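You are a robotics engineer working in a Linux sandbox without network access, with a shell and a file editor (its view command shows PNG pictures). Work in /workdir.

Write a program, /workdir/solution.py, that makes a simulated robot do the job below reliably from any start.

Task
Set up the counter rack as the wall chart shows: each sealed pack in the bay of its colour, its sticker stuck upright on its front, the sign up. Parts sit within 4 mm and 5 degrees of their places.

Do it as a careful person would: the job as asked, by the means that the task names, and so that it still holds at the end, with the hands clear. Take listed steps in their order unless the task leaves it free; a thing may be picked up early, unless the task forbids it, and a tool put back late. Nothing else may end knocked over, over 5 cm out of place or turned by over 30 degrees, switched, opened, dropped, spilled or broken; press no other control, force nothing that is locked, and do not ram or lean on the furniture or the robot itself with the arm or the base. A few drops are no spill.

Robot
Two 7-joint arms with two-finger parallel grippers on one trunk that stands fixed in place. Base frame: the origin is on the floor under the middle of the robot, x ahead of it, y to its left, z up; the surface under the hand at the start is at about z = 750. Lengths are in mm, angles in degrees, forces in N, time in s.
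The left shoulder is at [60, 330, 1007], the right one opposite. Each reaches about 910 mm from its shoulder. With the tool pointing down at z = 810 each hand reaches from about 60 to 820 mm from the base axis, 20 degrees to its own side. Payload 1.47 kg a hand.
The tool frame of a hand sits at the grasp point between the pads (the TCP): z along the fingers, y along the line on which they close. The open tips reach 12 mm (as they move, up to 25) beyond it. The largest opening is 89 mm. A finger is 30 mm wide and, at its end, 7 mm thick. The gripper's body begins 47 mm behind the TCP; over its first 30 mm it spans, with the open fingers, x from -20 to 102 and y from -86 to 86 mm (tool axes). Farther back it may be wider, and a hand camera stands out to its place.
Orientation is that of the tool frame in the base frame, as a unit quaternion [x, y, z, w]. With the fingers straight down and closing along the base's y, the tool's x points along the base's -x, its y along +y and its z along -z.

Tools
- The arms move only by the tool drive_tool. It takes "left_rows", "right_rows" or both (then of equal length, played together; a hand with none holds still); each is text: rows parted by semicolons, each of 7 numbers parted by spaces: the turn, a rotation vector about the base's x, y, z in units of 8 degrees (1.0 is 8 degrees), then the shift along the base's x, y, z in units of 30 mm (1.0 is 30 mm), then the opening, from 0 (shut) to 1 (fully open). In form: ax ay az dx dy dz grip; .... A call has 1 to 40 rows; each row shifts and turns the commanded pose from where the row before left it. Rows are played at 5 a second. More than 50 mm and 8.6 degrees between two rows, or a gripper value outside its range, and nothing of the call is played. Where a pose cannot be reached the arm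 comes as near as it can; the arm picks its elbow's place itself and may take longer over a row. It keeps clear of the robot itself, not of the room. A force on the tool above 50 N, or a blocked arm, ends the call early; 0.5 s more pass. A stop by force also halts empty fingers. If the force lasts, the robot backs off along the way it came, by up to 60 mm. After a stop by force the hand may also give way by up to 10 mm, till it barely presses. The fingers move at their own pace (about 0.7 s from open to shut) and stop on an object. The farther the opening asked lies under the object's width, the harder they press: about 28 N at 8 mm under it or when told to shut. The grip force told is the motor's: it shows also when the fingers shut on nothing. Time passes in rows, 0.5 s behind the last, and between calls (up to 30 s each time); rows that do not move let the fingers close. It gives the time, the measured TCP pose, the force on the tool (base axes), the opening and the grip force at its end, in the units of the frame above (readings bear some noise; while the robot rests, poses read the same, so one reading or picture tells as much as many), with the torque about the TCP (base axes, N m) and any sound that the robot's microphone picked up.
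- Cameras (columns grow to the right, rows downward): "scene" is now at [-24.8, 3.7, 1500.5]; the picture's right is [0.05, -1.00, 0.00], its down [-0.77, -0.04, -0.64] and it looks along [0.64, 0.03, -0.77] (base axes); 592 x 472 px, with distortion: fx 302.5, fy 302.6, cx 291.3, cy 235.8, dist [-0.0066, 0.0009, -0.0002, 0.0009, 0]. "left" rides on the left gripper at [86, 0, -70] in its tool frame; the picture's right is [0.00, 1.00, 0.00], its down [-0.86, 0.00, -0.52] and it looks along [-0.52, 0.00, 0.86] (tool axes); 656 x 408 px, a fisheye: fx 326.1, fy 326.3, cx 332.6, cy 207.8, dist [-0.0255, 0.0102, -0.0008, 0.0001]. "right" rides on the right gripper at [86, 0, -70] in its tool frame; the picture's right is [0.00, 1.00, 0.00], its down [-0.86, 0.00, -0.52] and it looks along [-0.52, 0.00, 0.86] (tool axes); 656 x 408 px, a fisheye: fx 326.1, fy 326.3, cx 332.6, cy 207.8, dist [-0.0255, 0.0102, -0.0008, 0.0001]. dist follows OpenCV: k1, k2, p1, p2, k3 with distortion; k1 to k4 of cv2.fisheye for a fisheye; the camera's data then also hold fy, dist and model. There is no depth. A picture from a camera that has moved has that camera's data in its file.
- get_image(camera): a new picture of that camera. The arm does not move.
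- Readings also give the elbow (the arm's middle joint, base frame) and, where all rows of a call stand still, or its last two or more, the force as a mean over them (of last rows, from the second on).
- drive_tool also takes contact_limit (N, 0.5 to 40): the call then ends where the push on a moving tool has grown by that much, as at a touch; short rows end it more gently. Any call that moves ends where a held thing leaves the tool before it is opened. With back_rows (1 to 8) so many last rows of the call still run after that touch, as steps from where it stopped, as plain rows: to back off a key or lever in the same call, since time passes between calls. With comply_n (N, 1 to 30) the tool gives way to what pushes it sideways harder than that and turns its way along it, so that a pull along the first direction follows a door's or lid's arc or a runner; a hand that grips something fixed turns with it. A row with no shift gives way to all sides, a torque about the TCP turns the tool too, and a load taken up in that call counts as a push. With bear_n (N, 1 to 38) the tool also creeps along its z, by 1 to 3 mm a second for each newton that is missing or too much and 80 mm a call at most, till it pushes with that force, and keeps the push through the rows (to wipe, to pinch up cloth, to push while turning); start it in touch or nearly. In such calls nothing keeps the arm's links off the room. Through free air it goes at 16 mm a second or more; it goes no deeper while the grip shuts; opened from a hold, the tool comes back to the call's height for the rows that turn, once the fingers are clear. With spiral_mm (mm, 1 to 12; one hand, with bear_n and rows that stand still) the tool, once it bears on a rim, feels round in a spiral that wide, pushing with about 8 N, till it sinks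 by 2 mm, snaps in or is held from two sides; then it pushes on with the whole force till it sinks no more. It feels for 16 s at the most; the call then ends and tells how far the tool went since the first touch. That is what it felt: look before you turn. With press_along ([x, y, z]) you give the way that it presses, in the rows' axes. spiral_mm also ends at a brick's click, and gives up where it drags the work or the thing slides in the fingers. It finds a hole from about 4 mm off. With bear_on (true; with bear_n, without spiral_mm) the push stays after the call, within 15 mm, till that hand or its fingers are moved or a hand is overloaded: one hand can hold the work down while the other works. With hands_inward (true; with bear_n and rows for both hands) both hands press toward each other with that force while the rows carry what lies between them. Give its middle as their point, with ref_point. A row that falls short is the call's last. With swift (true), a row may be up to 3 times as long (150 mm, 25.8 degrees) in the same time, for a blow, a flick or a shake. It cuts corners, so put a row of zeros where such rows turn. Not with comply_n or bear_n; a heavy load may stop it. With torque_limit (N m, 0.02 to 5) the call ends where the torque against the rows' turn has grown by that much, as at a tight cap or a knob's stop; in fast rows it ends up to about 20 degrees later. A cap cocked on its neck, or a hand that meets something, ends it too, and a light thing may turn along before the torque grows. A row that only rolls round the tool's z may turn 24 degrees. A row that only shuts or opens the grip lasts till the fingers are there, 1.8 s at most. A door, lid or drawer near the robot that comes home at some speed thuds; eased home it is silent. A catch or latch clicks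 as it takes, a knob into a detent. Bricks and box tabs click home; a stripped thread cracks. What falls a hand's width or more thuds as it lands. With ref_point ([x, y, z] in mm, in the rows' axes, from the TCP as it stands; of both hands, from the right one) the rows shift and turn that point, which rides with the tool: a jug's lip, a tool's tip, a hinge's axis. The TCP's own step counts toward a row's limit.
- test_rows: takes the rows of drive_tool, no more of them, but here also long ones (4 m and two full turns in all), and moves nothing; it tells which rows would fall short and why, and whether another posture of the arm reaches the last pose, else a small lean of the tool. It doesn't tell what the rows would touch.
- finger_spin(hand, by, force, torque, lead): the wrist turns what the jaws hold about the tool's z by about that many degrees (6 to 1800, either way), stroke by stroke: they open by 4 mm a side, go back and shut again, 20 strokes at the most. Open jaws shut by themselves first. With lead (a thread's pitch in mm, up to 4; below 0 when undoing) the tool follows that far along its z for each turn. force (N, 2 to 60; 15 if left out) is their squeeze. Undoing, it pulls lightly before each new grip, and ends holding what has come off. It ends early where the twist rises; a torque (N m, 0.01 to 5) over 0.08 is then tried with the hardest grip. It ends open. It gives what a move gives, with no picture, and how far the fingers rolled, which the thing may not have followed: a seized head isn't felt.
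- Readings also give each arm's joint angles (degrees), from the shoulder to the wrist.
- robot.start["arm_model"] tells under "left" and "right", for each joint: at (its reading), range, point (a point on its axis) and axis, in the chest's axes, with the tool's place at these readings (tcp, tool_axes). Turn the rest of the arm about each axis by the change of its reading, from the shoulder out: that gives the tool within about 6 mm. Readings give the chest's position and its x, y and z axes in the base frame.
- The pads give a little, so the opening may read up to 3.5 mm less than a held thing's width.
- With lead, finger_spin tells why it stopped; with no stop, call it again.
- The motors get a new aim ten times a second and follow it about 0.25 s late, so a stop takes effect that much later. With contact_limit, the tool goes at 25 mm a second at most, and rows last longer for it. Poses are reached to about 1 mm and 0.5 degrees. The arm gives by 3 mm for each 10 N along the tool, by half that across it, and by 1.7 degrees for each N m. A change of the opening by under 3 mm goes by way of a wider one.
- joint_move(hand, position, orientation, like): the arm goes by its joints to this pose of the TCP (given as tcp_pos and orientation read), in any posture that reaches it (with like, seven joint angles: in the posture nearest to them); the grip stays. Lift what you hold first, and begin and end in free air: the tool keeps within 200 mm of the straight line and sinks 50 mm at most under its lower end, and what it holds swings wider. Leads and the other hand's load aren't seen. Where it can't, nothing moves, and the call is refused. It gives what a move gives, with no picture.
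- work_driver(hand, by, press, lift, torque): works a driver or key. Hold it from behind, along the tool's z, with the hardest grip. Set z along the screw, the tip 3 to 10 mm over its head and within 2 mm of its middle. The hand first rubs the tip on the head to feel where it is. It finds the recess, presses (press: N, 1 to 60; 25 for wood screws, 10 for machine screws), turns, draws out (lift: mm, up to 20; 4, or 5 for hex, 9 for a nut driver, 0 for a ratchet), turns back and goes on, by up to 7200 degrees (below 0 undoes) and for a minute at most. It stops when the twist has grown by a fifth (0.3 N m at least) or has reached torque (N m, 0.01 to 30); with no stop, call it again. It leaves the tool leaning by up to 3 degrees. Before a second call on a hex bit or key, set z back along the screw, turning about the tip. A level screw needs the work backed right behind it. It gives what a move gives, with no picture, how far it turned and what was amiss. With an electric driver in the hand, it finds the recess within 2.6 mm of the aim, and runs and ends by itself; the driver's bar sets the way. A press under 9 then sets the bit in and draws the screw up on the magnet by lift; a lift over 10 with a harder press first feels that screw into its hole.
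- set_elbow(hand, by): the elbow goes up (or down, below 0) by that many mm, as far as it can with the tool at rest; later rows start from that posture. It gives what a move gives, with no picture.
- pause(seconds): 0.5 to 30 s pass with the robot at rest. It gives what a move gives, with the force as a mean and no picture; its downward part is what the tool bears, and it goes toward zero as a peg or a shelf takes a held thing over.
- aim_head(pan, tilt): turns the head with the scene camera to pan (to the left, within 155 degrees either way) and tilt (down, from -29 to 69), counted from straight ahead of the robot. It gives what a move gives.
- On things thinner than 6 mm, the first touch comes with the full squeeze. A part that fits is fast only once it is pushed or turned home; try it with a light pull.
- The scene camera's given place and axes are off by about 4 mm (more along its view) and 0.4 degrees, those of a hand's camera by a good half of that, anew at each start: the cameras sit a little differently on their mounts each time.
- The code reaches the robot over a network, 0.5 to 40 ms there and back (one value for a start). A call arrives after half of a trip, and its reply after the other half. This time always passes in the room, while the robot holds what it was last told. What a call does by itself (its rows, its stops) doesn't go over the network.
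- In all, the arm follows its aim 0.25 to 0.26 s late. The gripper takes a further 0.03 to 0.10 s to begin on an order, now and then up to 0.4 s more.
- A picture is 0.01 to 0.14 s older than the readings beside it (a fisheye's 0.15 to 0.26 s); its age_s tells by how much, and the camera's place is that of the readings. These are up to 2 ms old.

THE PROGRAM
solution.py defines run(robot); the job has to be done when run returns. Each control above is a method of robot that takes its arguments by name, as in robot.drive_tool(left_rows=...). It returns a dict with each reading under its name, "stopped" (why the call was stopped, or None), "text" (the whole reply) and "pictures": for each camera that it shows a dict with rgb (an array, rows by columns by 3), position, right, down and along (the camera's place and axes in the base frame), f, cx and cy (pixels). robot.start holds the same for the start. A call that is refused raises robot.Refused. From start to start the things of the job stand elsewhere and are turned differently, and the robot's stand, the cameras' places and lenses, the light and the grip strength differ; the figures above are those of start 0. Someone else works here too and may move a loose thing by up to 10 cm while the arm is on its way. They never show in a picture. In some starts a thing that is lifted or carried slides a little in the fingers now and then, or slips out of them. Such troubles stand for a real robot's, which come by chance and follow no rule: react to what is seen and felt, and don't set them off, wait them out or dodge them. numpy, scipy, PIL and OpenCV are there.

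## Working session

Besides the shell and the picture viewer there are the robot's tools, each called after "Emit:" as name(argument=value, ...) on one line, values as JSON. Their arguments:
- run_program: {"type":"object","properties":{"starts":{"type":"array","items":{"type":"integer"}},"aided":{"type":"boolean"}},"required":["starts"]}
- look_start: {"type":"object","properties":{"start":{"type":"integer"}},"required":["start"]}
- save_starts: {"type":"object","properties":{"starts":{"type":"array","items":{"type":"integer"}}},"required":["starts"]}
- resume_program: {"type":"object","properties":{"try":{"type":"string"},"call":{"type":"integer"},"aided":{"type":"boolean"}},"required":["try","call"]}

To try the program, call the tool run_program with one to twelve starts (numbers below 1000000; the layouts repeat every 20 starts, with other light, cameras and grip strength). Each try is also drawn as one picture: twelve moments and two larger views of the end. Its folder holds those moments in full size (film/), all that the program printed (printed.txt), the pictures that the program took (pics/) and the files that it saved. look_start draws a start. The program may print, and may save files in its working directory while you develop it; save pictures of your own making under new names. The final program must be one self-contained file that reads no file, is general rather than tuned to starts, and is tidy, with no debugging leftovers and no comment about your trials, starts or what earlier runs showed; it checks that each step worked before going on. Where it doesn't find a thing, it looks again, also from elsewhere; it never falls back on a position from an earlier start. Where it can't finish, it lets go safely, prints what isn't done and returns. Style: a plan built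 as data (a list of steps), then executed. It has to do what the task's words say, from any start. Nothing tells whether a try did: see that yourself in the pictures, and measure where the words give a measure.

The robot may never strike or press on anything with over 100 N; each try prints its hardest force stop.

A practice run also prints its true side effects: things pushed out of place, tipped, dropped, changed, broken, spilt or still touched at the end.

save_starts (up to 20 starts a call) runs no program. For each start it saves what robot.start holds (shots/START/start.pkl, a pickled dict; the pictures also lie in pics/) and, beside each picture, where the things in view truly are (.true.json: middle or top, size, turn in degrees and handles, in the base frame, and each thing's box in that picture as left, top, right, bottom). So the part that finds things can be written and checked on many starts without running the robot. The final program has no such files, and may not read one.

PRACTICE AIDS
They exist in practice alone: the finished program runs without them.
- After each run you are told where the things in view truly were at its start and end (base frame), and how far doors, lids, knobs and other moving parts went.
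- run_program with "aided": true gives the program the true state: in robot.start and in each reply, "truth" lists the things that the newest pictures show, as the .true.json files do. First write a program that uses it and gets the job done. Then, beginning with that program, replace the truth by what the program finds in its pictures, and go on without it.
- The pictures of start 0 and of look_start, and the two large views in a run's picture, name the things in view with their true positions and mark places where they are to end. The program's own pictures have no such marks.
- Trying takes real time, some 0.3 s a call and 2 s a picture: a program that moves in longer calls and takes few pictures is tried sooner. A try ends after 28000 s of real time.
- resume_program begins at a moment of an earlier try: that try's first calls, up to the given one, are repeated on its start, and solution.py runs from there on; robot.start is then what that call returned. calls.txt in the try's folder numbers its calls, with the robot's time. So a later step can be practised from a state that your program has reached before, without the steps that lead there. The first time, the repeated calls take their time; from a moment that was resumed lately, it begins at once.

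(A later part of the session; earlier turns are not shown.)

```bash
cd /workdir && for s in 0 1 2 4 10 11 12 18; do echo -n "$s: "; grep -h "truepack" runs/026_start$s/log.txt | cut -c12- | sed 's/ pack//' | ./py -c "
import sys,re
o=[]
for l in sys.stdin:
    v=[float(x) for x in re.findall(r'-?\d+\.?\d*',l)]
    if max(map(abs,v))>2.9: o.append(l.strip())
print('; '.join(o))"; grep -E "^E refit (post|sign)" runs/026_start$s/log.txt | sed 's/moved.*err/err/' | cut -c9-120; done; grep -A22 "seat the tart" runs/026_start2/log.txt | grep -v " pic " | cut -c1-150 | tail -14
```

```text
0: berry [-1.  -7.1 -5.5] 1; tart [-0.4 -2.3 -5.1] 2
post fit 0.76 err [-7.6  0.4 -0. ] y17.0 t90/180 was [-0.1  0.4 -0.5] y89.0 t90/180
post fit 0.54 err [-16.3   0.2  -0.1] y-14.4 t90/180 was [-7.8  0.1  0.2] y-33.3 t90/180
post fit 0.77 err [ 3.6 -0.   0.9] y39.5 t90/0 was [1.7 0.2 0.5] y24.5 t90/0
post fit 0.61 err [-0.3 -0.6  0.3] y-25.1 t90/0 was [ 3.1 -0.6 -0.1] y-18.5 t90/0
sign fit 0.97 err [ 0.5  0.1 -0.9] y0.1 t0/0 was [ 0.9  0.4 -0.1] y0.1 t0/0
sign fit 0.96 err [ 0.5  0.  -0.6] y-0.4 t0/0 was [ 0.6 -0.1 -0.6] y-0.3 t0/0
1: 
2: 
4: 
10: berry [ -2.   -4.5 -18.1] -10
11: 
12: berry [ -0.7 -56.6   7. ] -8; tart [ 0.3 -3.6 -2.6] 1
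18: 
post fit 0.70 err [-10.    0.4   0.7] y62.7 t90/180 was [ 0.3 -0.3  0.7] y4.9 t90/180
post fit 0.53 err [-2.6  1.   1. ] y-38.1 t90/180 was [-9.6  1.2  0.6] y56.0 t90/180
post fit 0.81 err [0.3 0.6 1.3] y33.5 t91/179 was [-0.2 -0.3  0.5] y74.5 t90/179
post fit 0.78 err [0.8 0.8 1.5] y-10.5 t90/179 was [0.6 1.  1.3] y11.9 t90/179
sign fit 0.96 err [ 0.2 -0.5  0. ] y0.1 t0/0 was [ 2.7 -0.3 -0.3] y0.3 t0/0
sign fit 0.96 err [0.7 0.2 0.2] y-0.4 t0/0 was [0.6 0.1 0.4] y-0.4 t0/0
  #143 drive l approach/go [505 438 850] F [0.1, -0.1, 0.4] w 66.2  
E track tart pack True fit 0.21 moved [0.4 1. ] err [2.8 0.4 0. ] y0.4 t0/0
  #147 drive l install/pick_up [507 437 840] F [-0.4, 0.9, 0.0] w 66.2  
--
E >> seat the tart pack: the tart pack won't go in
E >> Not done: seat the tart pack
  #187 drive r park/go [ 328 -562 1082] F [-0.7, 0.1, -0.3] w 88.9  
  #188 drive l put_down/carry [507 438 795] F [0.0, 0.7, -0.3] w 56.1  
  #189 drive l free_hands/put_down/feel [507 438 780] F [0.5, 0.0, 0.4] w 56.1  
  #190 drive l put_down/let_go/grip [507 438 780] F [-1.2, 0.2, -0.4] w 64.0  
  #191 drive l put_down/let_go [508 411 826] F [-0.8, 0.0, -0.2] w 64.0  
  #192 drive l run/run/free_hands [510 391 861] F [-0.9, 0.1, -0.5] w 64.0  
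  #194 drive l park/go [ 327  558 1080] F [0.6, -0.1, 0.1] w 64.0  
E END clock 309.0 calls 194 real 612 cpu 33 {'joint_move': 58, 'pause': 78, 'get_image': 107, 'test_rows': 24, 'drive_tool': 297}
```

```bash
cd /workdir; ls; ls runs | tail -30; wc -l src/*; cat src/a_base.py src/b_hand.py
```

```text
__pycache__
crop.py
dev.py
devtail.py
devtail_old.py
e1.py
e2.py
e3.py
kin.py
lib.py
mk.sh
mont.py
pics
py
runs
shots
solution.py
src
start0
tmp
vis.py
x1.py
x10.py
x11.py
x12.py
x13.py
x14.py
x2.py
x3.py
x4.py
x5.py
x6.py
x7.py
x8.py
x9.py
x_common.py
xa.py
017_start2
018_start2
019_start2
020_start2
021_start2
022_start2
023_start20
023_start21
023_start22
023_start23
023_start24
023_start25
023_start26
023_start27
023_start28
023_start29
024_start14
024_start3
025_start14
025_start3
025_start5
025_start8
026_start0
026_start1
026_start10
026_start11
026_start12
026_start18
026_start2
026_start4
  257 src/a_base.py
  137 src/b_hand.py
  278 src/c_things.py
  157 src/d_control.py
  156 src/e_cell.py
  200 src/f_parts.py
  108 src/g_stickers.py
   55 src/z_run.py
 1348 total
import copy
import itertools
from collections import namedtuple
from functools import cached_property

import cv2
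import numpy as np
from scipy import ndimage
from scipy.spatial import ConvexHull
from scipy.spatial.transform import Rotation

# ---------------------------------------------------------------- geometry (mm, degrees)

X, Y, Z = np.eye(3)
TABLE = 750.0


def unit(v):
    v = np.asarray(v, float)
    return v / np.linalg.norm(v)


def turn(axis, degrees):
    return Rotation.from_rotvec(unit(axis) * np.radians(degrees)).as_matrix()


def rotvec(matrix):
    return Rotation.from_matrix(matrix).as_rotvec(degrees=True)


def angle_between(a, b):
    return np.degrees(np.arccos(np.clip(unit(a) @ unit(b), -1, 1)))


def axes_from(z, y):
    """The right-handed axes with this z, and with a y as near to the given one as can be."""
    z = unit(z)
    y = unit(y - z * (np.asarray(y) @ z))
    return np.column_stack([np.cross(y, z), y, z])


class Pose:
    """A place and a set of axes. `a * b` chains two poses; `a(points)` carries points out of a's frame."""

    def __init__(self, p=(0, 0, 0), R=np.eye(3)):
        self.p, self.R = np.array(p, float), np.array(R, float)

    def __mul__(self, other):
        return Pose(self(other.p), self.R @ other.R)

    def __call__(self, points):
        return np.asarray(points, float) @ self.R.T + self.p

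    def inverse(self):
        return Pose(-self.R.T @ self.p, self.R.T)

    def shifted(self, by):
        return Pose(self.p + by, self.R)

    def nudged(self, by):
        """Shifted by by[:3] and turned by the rotation vector by[3:], both in its own axes."""
        return self * Pose(by[:3], Rotation.from_rotvec(by[3:], degrees=True).as_matrix())

    def toward(self, other, share):
        """That share of the straight way to another pose."""
        spin = Rotation.from_rotvec(share * rotvec(other.R @ self.R.T), degrees=True)
        return Pose(self.p + share * (other.p - self.p), spin.as_matrix() @ self.R)

    def gap(self, other):
        """Distance and angle to another pose."""
        return np.linalg.norm(self.p - other.p), np.linalg.norm(rotvec(self.R.T @ other.R))

    x = property(lambda self: self.R[:, 0])
    y = property(lambda self: self.R[:, 1])
    z = property(lambda self: self.R[:, 2])


def flat(x, y, z, yaw):
    return Pose((x, y, z), turn(Z, yaw))


def grid(xs, ys, zs):
    return np.stack(np.meshgrid(xs, ys, zs), -1).reshape(-1, 3).astype(float)


def between(poses, step, swing):
    """The poses on the straight ways from each of these to the next, at most `step` and `swing` apart."""
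    way = []
    for start, end in zip(poses, poses[1:]):
        count = int(np.ceil(max(1, *np.divide(start.gap(end), (step, swing))) - 1e-6))
        way += [start.toward(end, k / count) for k in range(1, count + 1)]
    return way


def thinned(path, most):
    """At most so many of the poses, evenly spread, with the first and the last."""
    return [path[k] for k in np.linspace(0, len(path) - 1, min(most, len(path))).round().astype(int)]


# ---------------------------------------------------------------- cameras

GREY = 128.0


def tint_of(rgb):
    """Brightness, red against green, and yellow against blue, on a log scale: a shadow changes only the first."""
    level = np.log((np.asarray(rgb, np.float32) + 10) / (GREY + 10))
    return np.stack([level.mean(-1), level[..., 0] - level[..., 1], level[..., :2].mean(-1) - level[..., 2]], -1)


class View:
    """A picture with its lens and its camera's pose (x right, y down, z along the view).

    Its colours are scaled so that the table's colour, as this camera shows it, becomes a neutral grey."""

    def __init__(self, picture, mount_error=Pose(), table_colour=GREY):
        u, _, vt = np.linalg.svd(np.column_stack([picture[k] for k in ("right", "down", "along")]))
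        self.pose = Pose(picture["position"], u @ vt) * mount_error
        self.rgb = (picture["rgb"] * (GREY / np.asarray(table_colour))).astype(np.float32)
        self.focal = np.array([picture["f"], picture.get("fy", picture["f"])])
        self.centre = np.array([picture["cx"], picture["cy"]])
        self.dist = np.asarray(picture.get("dist", np.zeros(5)), float)
        self.fisheye = picture.get("model") == "fisheye"
        rows, columns = np.indices(self.rgb.shape[:2])
        off_centre = np.hypot(columns - self.centre[0], rows - self.centre[1]) / self.focal[0]
        self.clear = (off_centre < (1.04 if self.fisheye else np.inf)).astype(np.uint8)

    @cached_property
    def tint(self):
        return tint_of(cv2.GaussianBlur(self.rgb, (0, 0), 1.0))

    def _bend(self, angle):
        return np.polyval([*self.dist[3::-1], 1], angle * angle)

    def project(self, points):
        q = (np.asarray(points, float) - self.pose.p) @ self.pose.R
        if self.fisheye:
            radius = np.hypot(q[..., 0], q[..., 1]) + 1e-9
            angle = np.arctan2(radius, q[..., 2])
            xy = q[..., :2] * (angle * self._bend(angle) / radius)[..., None]
        else:
            xy = q[..., :2] / np.maximum(q[..., 2:], 1e-3)
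            r2 = np.minimum((xy * xy).sum(-1, keepdims=True), 4)
            xy = xy * (1 + r2 * (self.dist[0] + r2 * self.dist[1]))
        return self.centre + self.focal * xy

    def sample(self, image, pixels, mode=cv2.INTER_LINEAR):
        pixels = np.asarray(pixels, np.float32)
        shape = pixels.shape[:-1]
        sheet = pixels.reshape(-1, shape[-1], 2)
        return cv2.remap(image, sheet, None, mode).reshape(shape + image.shape[2:])

    def sees(self, pixels):
        return self.sample(self.clear, pixels, cv2.INTER_NEAREST) > 0

    def without(self, solids):
        """This view with all that these solids cover blanked out."""
        view = copy.copy(self)
        view.clear = self.clear.copy()
        for solid in solids:
            points = solid.skin(10)
            ahead = points - self.pose.p
            points = points[ahead @ self.pose.z > 0.35 * np.linalg.norm(ahead, axis=1)]
            if len(points) > 2:
                outline = cv2.convexHull(np.round(self.project(points)).astype(np.int32))
                cv2.polylines(cv2.fillConvexPoly(view.clear, outline, 0), [outline], True, 0, 3)
        return view

    def table_colour(self):
        """The table is the bluest thing that covers much of the work area."""
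        pixels = self.project(grid(np.arange(450, 760, 8), np.arange(-450, 260, 8), TABLE))
        colours = self.sample(self.rgb, pixels)[self.sees(pixels)]
        colours = colours[colours.min(1) > 0.5 * np.median(colours)]
        blueness = colours[:, 2] / colours[:, :2].mean(1)
        low, high = np.percentile(blueness, (45, 85))
        return np.median(colours[(blueness >= low) & (blueness <= high)], axis=0)


# ---------------------------------------------------------------- fitting models to edges

class Edges:
    """Short straight pieces of a model's edges, each with the colour step expected across it."""

    def __init__(self, lines, piece=10.0):
        """lines: (start, end, direction to the outside, colour step from the outside to the inside)."""
        rows = []
        for start, end, outward, step in lines:
            start, end = np.asarray(start, float), np.asarray(end, float)
            count = max(1, round(np.linalg.norm(end - start) / piece))
            half = (end - start) / (2 * count)
            rows += [(start + (2 * i + 1) * half, half, unit(outward), unit(step)) for i in range(count)]
        self.middle, self.half, self.outward, self.step = (np.array(c) for c in zip(*rows))


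def match_edges(view, pose, edges, reach, weakest):
    """Seeks each piece up to `reach` pixels to either side. Gives its pixel, its normal, and if it was seen and found."""
    along = np.linspace(-0.8, 0.8, 5)[:, None]
    pixels = view.project(pose(edges.middle[:, None] + edges.half[:, None] * along))
    normal = (pixels[:, -1] - pixels[:, 0]) @ [[0, 1], [-1, 0]]
    normal /= np.linalg.norm(normal, axis=1, keepdims=True) + 1e-9
    outward = view.project(pose(edges.middle + edges.outward)) - pixels[:, 2]
    normal *= np.where((normal * outward).sum(1) < 0, -1, 1)[:, None]
    offsets = np.arange(-reach - 2, reach + 2.1, 0.5)
    strips = pixels[:, :, None] + normal[:, None, None] * offsets[:, None]
    profile = np.einsum("npoc,nc->no", view.sample(view.rgb, strips), edges.step) / len(along)
    slope = -2 * ndimage.gaussian_filter1d(profile, 1.6, axis=1, order=1, mode="nearest")
    clear = ndimage.minimum_filter1d(view.sees(strips).all(1), 9, axis=1)
    peak = (slope >= np.roll(slope, 1, 1)) & (slope >= np.roll(slope, -1, 1)) & clear & (abs(offsets) <= reach)
    score = np.where(peak, slope, 0) / (1 + (offsets / reach) ** 2)
    best = np.clip(score.argmax(1), 1, len(offsets) - 2)
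    before, top, after = (slope[np.arange(len(best)), best + k] for k in (-1, 0, 1))
    shift = offsets[best] + 0.25 * np.clip((after - before) / (2 * top - before - after + 1e-9), -1, 1)
    found = (score.max(1) > 0) & (top > weakest)
    return pixels[:, 2] + normal * shift[:, None], normal, clear[:, len(offsets) // 2], found


def edge_support(view, poses, edges):
    """For each pose, how well the colours on both sides of the edges show the expected steps, from -1 to 1."""
    points = np.stack([edges.middle - 2 * edges.outward, edges.middle + 2 * edges.outward])
    pixels = view.project(np.array([pose(points) for pose in poses]))
    colours = view.sample(view.rgb, pixels)
    steps = np.tanh(np.einsum("pnc,nc->pn", colours[:, 0] - colours[:, 1], edges.step) / 20)
    seen = view.sees(pixels).all(1)
    return (steps * seen).sum(1) / (seen.sum(1) + 1)


def fit_edges(views, edges_for, pose, freedom, reaches=(8, 5, 3, 2), weakest=2.5):
    """Moves `pose` till the model's edges lie on the pictures'.

    edges_for(view, pose) gives the edges that this view can show; freedom is how far the pose may be
    off along and about each of its own axes. Gives the pose and the share of seen pieces that agree."""
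    freedom = np.asarray(freedom, float)
    free = np.flatnonzero(freedom)
    change = np.zeros(6)
    for reach in reaches:
        now = pose.nudged(change)
        matches, seen = [], 0
        for view in views:
            edges = edges_for(view, now)
            pixel, normal, visible, found = match_edges(view, now, edges, reach, weakest)
            matches.append((view, edges.middle[found], pixel[found], normal[found]))
            seen += (visible | found).sum()

        def misses(by):
            moved = pose.nudged(by)
            return np.concatenate([((v.project(moved(m)) - px) * n).sum(1) for v, m, px, n in matches])

        if len(misses(change)) < 4:
            return now, 0.0
        slopes = np.column_stack([(misses(change + 0.1 * np.eye(6)[k]) - misses(change)) / 0.1 for k in free])
        for width in (reach, reach / 2, reach / 4, reach / 4):
            miss = misses(change)
            weighted = slopes.T / (1 + (miss / width) ** 2)
            prior = 1 / freedom[free] ** 2
            change[free] -= np.linalg.solve(weighted @ slopes + np.diag(prior), weighted @ miss + prior * change[free])
    return pose.nudged(change), (abs(misses(change)) < 1.2).sum() / max(seen, 8)


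# ---------------------------------------------------------------- solids and the room between them

class Box:
    def __init__(self, pose, low, high):
        self.pose = pose * Pose(np.add(low, high) / 2)
        self.half = np.abs(np.subtract(high, low)) / 2

    def carried(self, pose):
        return Box(pose * self.pose, -self.half, self.half)

    def distance(self, points):
        """How far points lie outside (above 0) or inside (below 0)."""
        beyond = np.abs((points - self.pose.p) @ self.pose.R) - self.half
        return np.linalg.norm(np.maximum(beyond, 0), axis=-1) + np.minimum(beyond.max(-1), 0)

    def skin(self, spacing):
        """Points all over its faces."""
        steps = [np.linspace(-h, h, int(np.ceil(2 * h / spacing)) + 1) for h in self.half]
        points = grid(*steps)
        return self.pose(points[(np.abs(points) > self.half - 1e-6).any(1)])

    def outline(self, eye, step):
        """The lines of its outline as seen from the eye, for `Edges`."""
        eye, axes, lines = self.pose.inverse()(eye), np.eye(3), []
        for along in range(3):
            for first, second in ((1, 1), (1, -1), (-1, 1), (-1, -1)):
                normals = first * axes[along - 1], second * axes[along - 2]
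                facing = [eye @ normal > self.half @ abs(normal) for normal in normals]
                if facing[0] != facing[1]:
                    middle, reach = self.half * sum(normals), (self.half[along] - 2) * axes[along]
                    lines.append((self.pose(middle - reach), self.pose(middle + reach), self.pose.R @ sum(normals), step))
        return lines


class Drum:
    """An upright cylinder that stands on the origin of its pose."""

    def __init__(self, pose, radius, height):
        self.pose, self.radius, self.height = pose, radius, height

    def carried(self, pose):
        return Drum(pose * self.pose, self.radius, self.height)

    def distance(self, points):
        points = points - self.pose.p
        beyond = np.stack([np.hypot(points[:, 0], points[:, 1]) - self.radius, points[:, 2] - self.height], -1)
        return np.linalg.norm(np.maximum(beyond, 0), axis=-1) + np.minimum(beyond.max(-1), 0)

    def skin(self, spacing):
        return self.pose(np.vstack([ring(self.radius, z, int(7 * self.radius / spacing)) for z in (0, self.height)]))


def ring(radius, z, count):
    angles = np.linspace(0, 2 * np.pi, count, endpoint=False)
    return np.column_stack([radius * np.cos(angles), radius * np.sin(angles), np.full(count, z)])


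def rod(start, end, width, depth):
    """A box from start to end; its width lies as near to x as can be."""
    length = np.linalg.norm(np.subtract(end, start))
    return Box(Pose(start, axes_from(np.subtract(end, start), X)), (-depth / 2, -width / 2, 0), (depth / 2, width / 2, length))


def room(points, solids):
    """The least distance from the points to the solids."""
    return min((solid.distance(points).min() for solid in solids), default=np.inf)


# ---------------------------------------------------------------- the hand's shape

MOUNT = Pose((85.5, 0, -70), axes_from((-0.5167, 0, 0.8562), (-0.8562, 0, -0.5167)))
FULL_OPENING = 89.0
DARKER = (-1, -1, -1)


def tip_reach(opening):
    """How far the fingertips stand beyond the TCP; they swing on links of 55 mm."""
    return np.sqrt(55 ** 2 - (35.5 - (FULL_OPENING - opening) / 2) ** 2) - 30


def finger_solids(opening):
    y, z = opening / 2, tip_reach(opening)
    return [Box(Pose(), (-15, side * y, z - back), (15, side * (y + thick), z - short))
            for side in (1, -1) for short, back, thick in ((0, 11, 7), (11, 42, 12))]


def body_solids(opening):
    """All of the hand but the fingers: knuckles, palm, camera and wrist."""
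    y, z = opening / 2, tip_reach(opening)
    wide, back = np.interp(opening, (0, 64, 89), (55, 74, 82)), np.interp(opening, (0, 64, 89), (42, 56, 67))
    knuckles = [rod((0, side * (y + 10), z - 40), (0, side * wide, 3 - back), 18, 17) for side in (1, -1)]
    return knuckles + [Box(Pose(), (-9, -wide, -back - 10), (9, wide, -back)), Box(Pose(), (-24, -49, -150), (32, 49, -47)),
                       Box(Pose(), (-55, -20, -120), (-24, 20, -80)), Box(MOUNT, (-13, -13, -22), (13, 13, 6)),
                       rod((32, 0, -122), (80, 0, -88), 12, 12), Box(Pose(), (-42, -45, -260), (42, 45, -150))]


def hand_solids(opening):
    return finger_solids(opening) + body_solids(opening)


def skin_of(solids, spacing=12):
    return np.vstack([solid.skin(spacing) for solid in solids])


def leaning_grasp(tip, toward, lean, width):
    """The tool with its fingertips at `tip`, leaning from the vertical toward a direction, its camera on the upper side."""
    z = turn(np.cross(Z, toward), lean) @ -Z
    return Pose(tip - tip_reach(width) * z, axes_from(z, np.cross(Z, toward)))


def viewpoint(target, along, distance):
    """The tool's pose from which its camera looks along a direction at the target, from under the fingers."""
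    along = unit(along)
    return Pose(target - distance * along, axes_from(along, Z)) * MOUNT.inverse()


def finger_edges(opening):
    y, z = opening / 2, tip_reach(opening)
    lines = []
    for side in (np.array([1, 1, 1]), np.array([1, -1, 1])):
        lines += [(side * (-15, y + 0.15, z - 24), side * (-15, y + 0.15, z - 4), -side * Y, DARKER),
                  (side * (-11, y + 1, z), side * (11, y + 1, z), -side * Y, DARKER),
                  (side * (15, y + 3, z - 2.3), side * (15, y + 6, z - 2.3), Z, DARKER),
                  (side * (15, y + 7.1, z - 14), side * (15, y + 7.1, z - 3), side * Y, DARKER),
                  (side * (15, y + 8, z - 36), side * (15, y + 8, z - 21), side * Y, DARKER)]
    return Edges(lines, 3.5)


def mount_error_from(picture, opening):
    """Where the camera truly sits against its given place, judged by the fingers' outline; and how well that fits."""
    view = View(picture)
    view.pose, view.rgb = Pose(), 30 * np.log(view.rgb + 25)
    edges = finger_edges(opening)
    tool, quality = fit_edges([view], lambda *_: edges, MOUNT.inverse(), (5, 5, 5, 0, 0, 0), (14, 10, 5, 3, 2))
    return MOUNT.inverse() * tool.inverse(), quality
```

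```bash
cd /workdir; cat src/c_things.py
```

```text
# ---------------------------------------------------------------- finding things by their colours

TABLE_TOP, WOOD, NAVY = (120, 120, 120), (98, 71, 40), (38, 49, 52)
LINER, WHITE = (141, 137, 97), (158, 155, 133)
BRIGHTER = (1, 1, 1)


def colour_step(outside, inside):
    """The step between two colours, less the part of it that a shadow on the outside would make as well."""
    return np.subtract(inside, outside) * 0.15 + inside - unit(outside) * (unit(outside) @ inside)


class Pattern:
    """Groups of points on and around a thing, each group with the colour expected there. The first is the thing's own."""

    def __init__(self, *groups):
        self.points = np.vstack([points for points, _ in groups])
        index = np.concatenate([[k] * len(points) for k, (points, _) in enumerate(groups)])
        self.tint = tint_of([colour for _, colour in groups])[index]
        self.spread = (0.35, 0.06, 0.11) + np.abs(self.tint) * (0, 0.12, 0.15)
        self.shares = np.eye(len(groups))[index] / np.bincount(index)

    def likeness(self, views, points):
        """From 0 to 1, for each set of its points in the base frame. What no view shows counts as poor."""
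        alike, shown = 0.05, 0.15
        for view in views:
            pixels = view.project(points)
            seen = view.sees(pixels)
            miss = view.sample(view.tint, pixels) - self.tint
            weight = seen * self.shares.sum(1) + 1e-9
            miss[..., 0] -= np.clip(np.average(miss[..., 0], -1, weight), -0.8, 0.5)[..., None]
            alike = alike + (np.exp(-0.5 * ((miss / self.spread) ** 2).sum(-1)) * seen) @ self.shares
            shown = shown + seen @ self.shares
        return np.exp(np.log(alike / shown).mean(-1))

    def rate(self, views, places, height):
        """The likeness at each place (x, y, yaw) on the table."""
        scores = []
        for batch in np.array_split(places, len(places) // 4000 + 1):
            xy = (batch[:, :1] + 1j * batch[:, 1:2]) + np.exp(1j * np.radians(batch[:, 2:])) * (self.points @ (1, 1j, 0))
            scores.append(self.likeness(views, np.stack(np.broadcast_arrays(xy.real, xy.imag, height + self.points[:, 2]), -1)))
        return np.concatenate(scores)

    def search(self, views, area, height, spacing, yaws):
        """The likeliest poses within the area (low x, low y, high x, high y), best first, each with its likeness."""
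        key = self.points[0]
        spots = grid(np.arange(area[0], area[2], spacing), np.arange(area[1], area[3], spacing), height + key[2])
        miss = np.full(len(spots), np.inf)
        for view in views:
            pixels = view.project(spots[:, None])
            off = np.linalg.norm((view.sample(view.tint, pixels)[:, 0] - self.tint[0]) / self.spread[0] * (0.6, 1, 1), axis=1)
            miss = np.where(view.sees(pixels)[:, 0], np.minimum(miss, off), miss)
        spots = spots[np.argsort(miss)[:min(1200, max(1, (miss < 1.8).sum()))]]
        places = np.vstack([(spots - turn(Z, yaw) @ key) * (1, 1, 0) + (0, 0, yaw) for yaw in yaws])
        scores, found = self.rate(views, places, height), []
        for _ in range(8):
            place = places[scores.argmax()]
            scores[np.linalg.norm(places[:, :2] - place[:2], axis=1) < 6 * spacing] = 0
            for size in (4, 4, 2, 2, 1, 1):
                around = place + size * grid(*[(0, -1, 1)] * 3) * (1, 1, 0.7)
                rated = self.rate(views, around, height)
                place = around[rated.argmax()]
            found.append((rated.max(), flat(*place[:2], height, place[2])))
        return sorted(found, key=lambda item: -item[0])


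def border(x, y, z, count):
    """Points around a rectangle; x and y are its two bounds each."""
    return np.vstack([grid(np.linspace(*x, count[0] + 2)[1:-1], y, z), grid(x, np.linspace(*y, count[1] + 2)[1:-1], z)])


def rectangle(frame, x, y, step):
    """The lines around a rectangle in the xy plane of the frame, for `Edges`."""
    lines = [((x[0] + 2, y[k], 0), (x[1] - 2, y[k], 0), side * Y) for k, side in enumerate((-1, 1))]
    lines += [((x[k], y[0] + 2, 0), (x[k], y[1] - 2, 0), side * X) for k, side in enumerate((-1, 1))]
    return [(frame(start), frame(end), frame.R @ outward, step) for start, end, outward in lines]


# ---------------------------------------------------------------- the things of the job

WORK_AREA = (270, -640, 860, 640)
DOWN = axes_from(-Z, Y)
Flavour = namedtuple("Flavour", "name ink filling")
FLAVOURS = (Flavour("tart", (70, 43, 25), (58, 51, 42)), Flavour("pillow", (146, 118, 32), (96, 83, 53)),
            Flavour("berry", (147, 76, 81), (114, 69, 71)), Flavour("matcha", (60, 92, 36), (88, 116, 55)))


class Thing:
    """Something that stands or lies on the table. Subclasses give its shape, colour pattern and edges."""
    height, spacing, yaws = 0.0, 5, range(0, 360, 10)
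    least_likeness, least_fit, piece = 0.42, 0.5, 10.0
    draggable = None  # the fingertips' pose on it while it is dragged
    pose, place = None, None  # in the base frame, and in the rack's once it sits there

    def solids(self):
        return [solid.carried(self.pose) for solid in self.shape] if self.pose else []

    def edges(self, view, pose):
        return Edges(self.lines(pose.inverse()(view.pose.p)), self.piece)

    def fit(self, views, pose, freedom=(8, 8, 0, 0, 0, 5), **options):
        """The pose near the given one that suits the edges in the views, and how well it does."""
        return fit_edges(views, self.edges, pose, freedom, **options)

    def shown(self, views):
        """The share of it that the best of the views would show."""
        return max(view.sees(view.project(self.pose(self.pattern.points))).mean() for view in views)

    def looks_right(self, views, pose):
        return self.pattern.likeness(views, pose(self.pattern.points)[None])[0] > self.least_likeness

    def sightings(self, views, area):
        """The poses within the area where the views show such a thing, the likeliest first."""
        for likeness, pose in self.pattern.search(views, area, TABLE + self.height, self.spacing, self.yaws):
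            if likeness > self.least_likeness:
                pose, fit = self.confirm(views, pose)
                if fit > self.least_fit:
                    yield pose

    def confirm(self, views, pose):
        return self.fit(views, pose)


class Rack(Thing):
    """x runs along it to the right, y to its back. The backrest's frame has y up the slope and z out of it."""
    name, spacing, yaws, piece = "rack", 10, range(-150, -29, 6), 12.0
    backrest = Pose((0, 21.1, 92.5), turn(X, 60))
    fascia = Pose((0, -54.5, 22.3), turn(X, 90))
    bay_middles = (-120, -40, 40, 120)
    shape = [Box(Pose(), (-164, -58.5, 0), (164, 58.5, 12)), Box(backrest, (-164, -90, -5), (164, 0, 0)),
             Box(backrest, (-164, -90, 0), (164, -62, 34)), Box(Pose(), (-164, -55, 0), (164, -50, 31))]
    pattern = Pattern((backrest(grid((0, -80, 80, -156, 156), (-10, -30, -50), 0)), WOOD),
                      (grid(np.linspace(-156, 156, 12), -47, 38), WOOD),
                      (np.vstack([backrest(grid((-174, 174), (-10, -30, -50), 0)), grid((-150, -90, -30, 30, 90, 150), -72, 0)]), TABLE_TOP))

    def __init__(self):
        self.bays = {}

    def read_bays(self, views):
        """Which flavour each bay's colour stands for."""
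        misses = np.zeros((4, 4))
        for bay, middle in enumerate(self.bay_middles):
            points = (self.pose * self.backrest)(grid(middle + np.array([-12, 0, 12]), (-42, -30, -18), 0))
            for index, flavour in enumerate(FLAVOURS):
                misses[index, bay] = -Pattern((points, flavour.ink)).likeness(views, points[None])[0]
        if len(set(misses.argmin(1))) == 4:
            self.bays = {flavour: self.bay_middles[bay] for flavour, bay in zip(FLAVOURS, misses.argmin(1))}

    def lines(self, eye):
        wood = colour_step(TABLE_TOP, WOOD)
        lines = [line for line in Box(self.backrest, (-164, -50, -5), (164, 0, 0)).outline(eye, wood)
                 if line[2] @ self.backrest.y > -0.1 and line[2][0] * eye[0] < 170]
        lines.append(((-160, -58.5, 4), (160, -58.5, 4), -Y - Z, wood) if eye[1] < -60 else ((-160, -58.5, 12), (160, -58.5, 12), -Y, wood))
        for flavour, middle in self.bays.items():
            step = colour_step(WOOD, flavour.ink) if flavour.name != "tart" else (-1, -1, -0.5)
            lines += rectangle(self.backrest, (middle - 22, middle + 22), (-55, -5), step)
            if eye[1] < -54.5 - 0.3 * eye[2]:
                lines += rectangle(self.fascia, (middle - 30, middle + 30), (-8, 8), step)
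        return lines

    def seat(self, flavour):
        """The place of a pack that sits in its bay."""
        return self.backrest * Pose((self.bays[flavour], -28.8, 13))


class Pack(Thing):
    """y runs to its sealed end, z out of its front."""
    height, yaws, least_fit, piece = 13.0, range(0, 360, 12), 0.4, 8.0
    shape = [Box(Pose(), (-28, -57, -13), (28, 34, 13)), Box(Pose(), (-28, 34, -6), (28, 57, 6))]
    draggable, seal = Pose((0, -15, 13), DOWN), 45.5

    def __init__(self, flavour):
        self.flavour, self.name = flavour, f"{flavour.name} pack"
        if flavour.name == "tart":
            filling = np.vstack([ring(10, 8, 8) + (x, y, 0) for x, y in ((0, 5), (-7, -34), (7, -34))])
            self.rim = [(side * x, y, side * X) for side in (1, -1) for x, y in ((20.5, 5), (24.5, -34))]
            self.rim += [(0, 22.5, Y), (-7, -51.5, -Y), (7, -51.5, -Y)]
        else:
            filling = np.vstack([ring(7, 9, 4) + (x, y, 0) for x in (-12.5, 12.5) for y in (-14, 12, -40)])
            self.rim = [(side * 24.5, y, side * X) for side in (1, -1) for y in (12, -14, -40)]
            self.rim += [(x, y, side * Y) for x in (-12.5, 12.5) for y, side in ((24, 1), (-52, -1))]
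        self.pattern = Pattern((filling, flavour.filling), (border((-34, 34), (-62, 33), 0, (4, 6)), TABLE_TOP))

    def lines(self, eye):
        step, lines = DARKER if self.flavour.name == "tart" else colour_step(TABLE_TOP, self.flavour.filling), []
        for x, y, outward in self.rim:
            middle, reach = np.array([x, y, 9 if (eye - (x, y, 0)) @ outward < 0 else -10]), 4 * np.cross(outward, Z)
            lines.append((middle - reach, middle + reach, outward, step))
        return lines + rectangle(Pose(Z), (-26, 26), (self.seal - 1.5, self.seal + 1.5), BRIGHTER)[:2]

    def seal_contrast(self, views, pose):
        """How much brighter than the film on both sides of it the seal's line is."""
        contrast = 0
        for view in views:
            pixels = view.project(pose(grid(np.linspace(-22, 22, 12), self.seal + np.arange(-8, 9), 1)).reshape(17, 12, 3))
            level = view.sample(view.tint, pixels)[..., 0]
            ridge = np.where(view.sees(pixels).all(0), level[4:-4] - np.maximum(level[:-8], level[8:]), 0)
            contrast += np.clip(ridge, -0.05, 0.15).mean(1).max()
        return contrast / len(views)

    def confirm(self, views, pose):
        both = [self.fit(views, at) for at in (pose, pose * flat(0, -28, 0, 180))]
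        contrasts = [self.seal_contrast(views, at) for at, _ in both]
        far = all(view.pose.gap(pose)[0] > 280 for view in views)
        return both[np.argmax(contrasts)] if far or max(contrasts) > 0.015 else (pose, 0)


class Post(Thing):
    """x runs along it."""
    name, height, yaws = "post", 7.0, range(0, 180, 4)
    shape, draggable = [Box(Pose(), (-85, -7, -7), (85, 7, 7))], Pose(7 * Z, axes_from(-Z, X))
    pattern = Pattern((grid((0, *np.linspace(-78, 78, 14)), 0, 4), WOOD), (grid(np.linspace(-70, 70, 8), (-19, 19), 0), TABLE_TOP),
                      (grid((-95, 95), (-3, 3), 0), TABLE_TOP))

    def lines(self, eye):
        step = colour_step(TABLE_TOP, WOOD)
        sides = [line for line in Box(Pose(), (-80, -7, -7), (80, 7, 7)).outline(eye, step) if not line[2][0]]
        facing, ends = Z if abs(eye[2]) > abs(eye[1]) else Y, []
        for side in (1, -1):
            corners = [side * x * X + depth * facing for x, half in ((85, 4.5), (80.5, 7)) for depth in (half, -half)]
            corner = max(corners, key=lambda point: side * (point - eye)[0] / abs((point - eye) @ facing))
            ends += [(corner - 4 * np.cross(X, facing), corner + 4 * np.cross(X, facing), side * X, step)] * 4
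        return sides + ends


class Sign(Thing):
    """x runs along it, z up."""
    name, height, spacing, yaws = "sign", 26.0, 7, range(0, 180, 4)
    shape = [Box(Pose(), (-131.5, -11.5, -26), (131.5, 11.5, 26))]
    pattern = Pattern((grid((0, *np.linspace(-124, 124, 14)), (0, -7, 7), 26), NAVY), (border((-150, 150), (-40, 40), 0, (8, 2)), TABLE_TOP))

    def lines(self, eye):
        return self.shape[0].outline(eye, (-1, -0.6, -0.5))


class Stand(Thing):
    """Its origin lies under the middle of the row of stickers, which lie in the xy plane of the liner's frame."""
    name, spacing, yaws = "sticker stand", 6, range(-170, -9, 5)
    liner = Pose(55 * Z, turn(X, 60))
    shape = [Box(liner, (-102, -46, -6), (102, 6, 0)), Box(Pose(), (-102, -29, 0), (102, 29, 12))]
    pattern = Pattern((liner(grid((0, *np.linspace(-94, 94, 12)), (-30, -38), 0)), LINER), (liner(grid((-98, -50, 0, 50, 98), (-15, 0), 0)), LINER),
                      (liner(grid((-112, 112), (-35, -20, -5), 0)), TABLE_TOP))

    def lines(self, eye):
        bottom, top, *sides = rectangle(self.liner, (-101.5, 101.5), (-44, 6), colour_step(TABLE_TOP, LINER))
        return [(*bottom[:3], BRIGHTER)] + sides * 2


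class Sticker(Thing):
    """x runs to the right of its print, y up, z out of its face."""
    shape, piece = [Box(Pose(), (-20, -22, -1), (20, 22, 1))], 8.0

    def __init__(self, flavour):
        self.flavour, self.name, self.on_liner = flavour, f"{flavour.name} sticker", True
        self.pattern = Pattern((grid(np.linspace(-16, 16, 5), (0, 3), 0), flavour.ink), (grid(np.linspace(-14, 14, 5), (-7, -16.5), 0), WHITE))

    def lines(self, eye):
        lines = rectangle(Pose(), (-17.6, 17.6), (-18.6, -4.8), np.subtract(WHITE, self.flavour.ink))
        if self.on_liner:
            lines += rectangle(Pose(), (-20, 20), (-22, 22), np.subtract(self.flavour.ink, LINER))
        return lines

    def seek(self, views, poses):
        """The likeliest of the poses, and its likeness."""
        scores = self.pattern.likeness(views, np.array([pose(self.pattern.points) for pose in poses]))
        return poses[scores.argmax()], scores.max()


class Bowl(Thing):
    name, spacing, yaws, least_likeness = "bowl", 10, (0,), 0.5
    shape = [Drum(Pose(), 76, 68)]
    pattern = Pattern((np.vstack([(0, 0, 68), ring(40, 68, 8), ring(68, 68, 20)]), WHITE), (ring(90, 68, 20), TABLE_TOP))

    def lines(self, eye):
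        return [(point - np.cross(point, Z) / 20, point + np.cross(point, Z) / 20, point * (1, 1, 0), np.subtract(WHITE, TABLE_TOP))
                for point in ring(75, 68, 24)]
```

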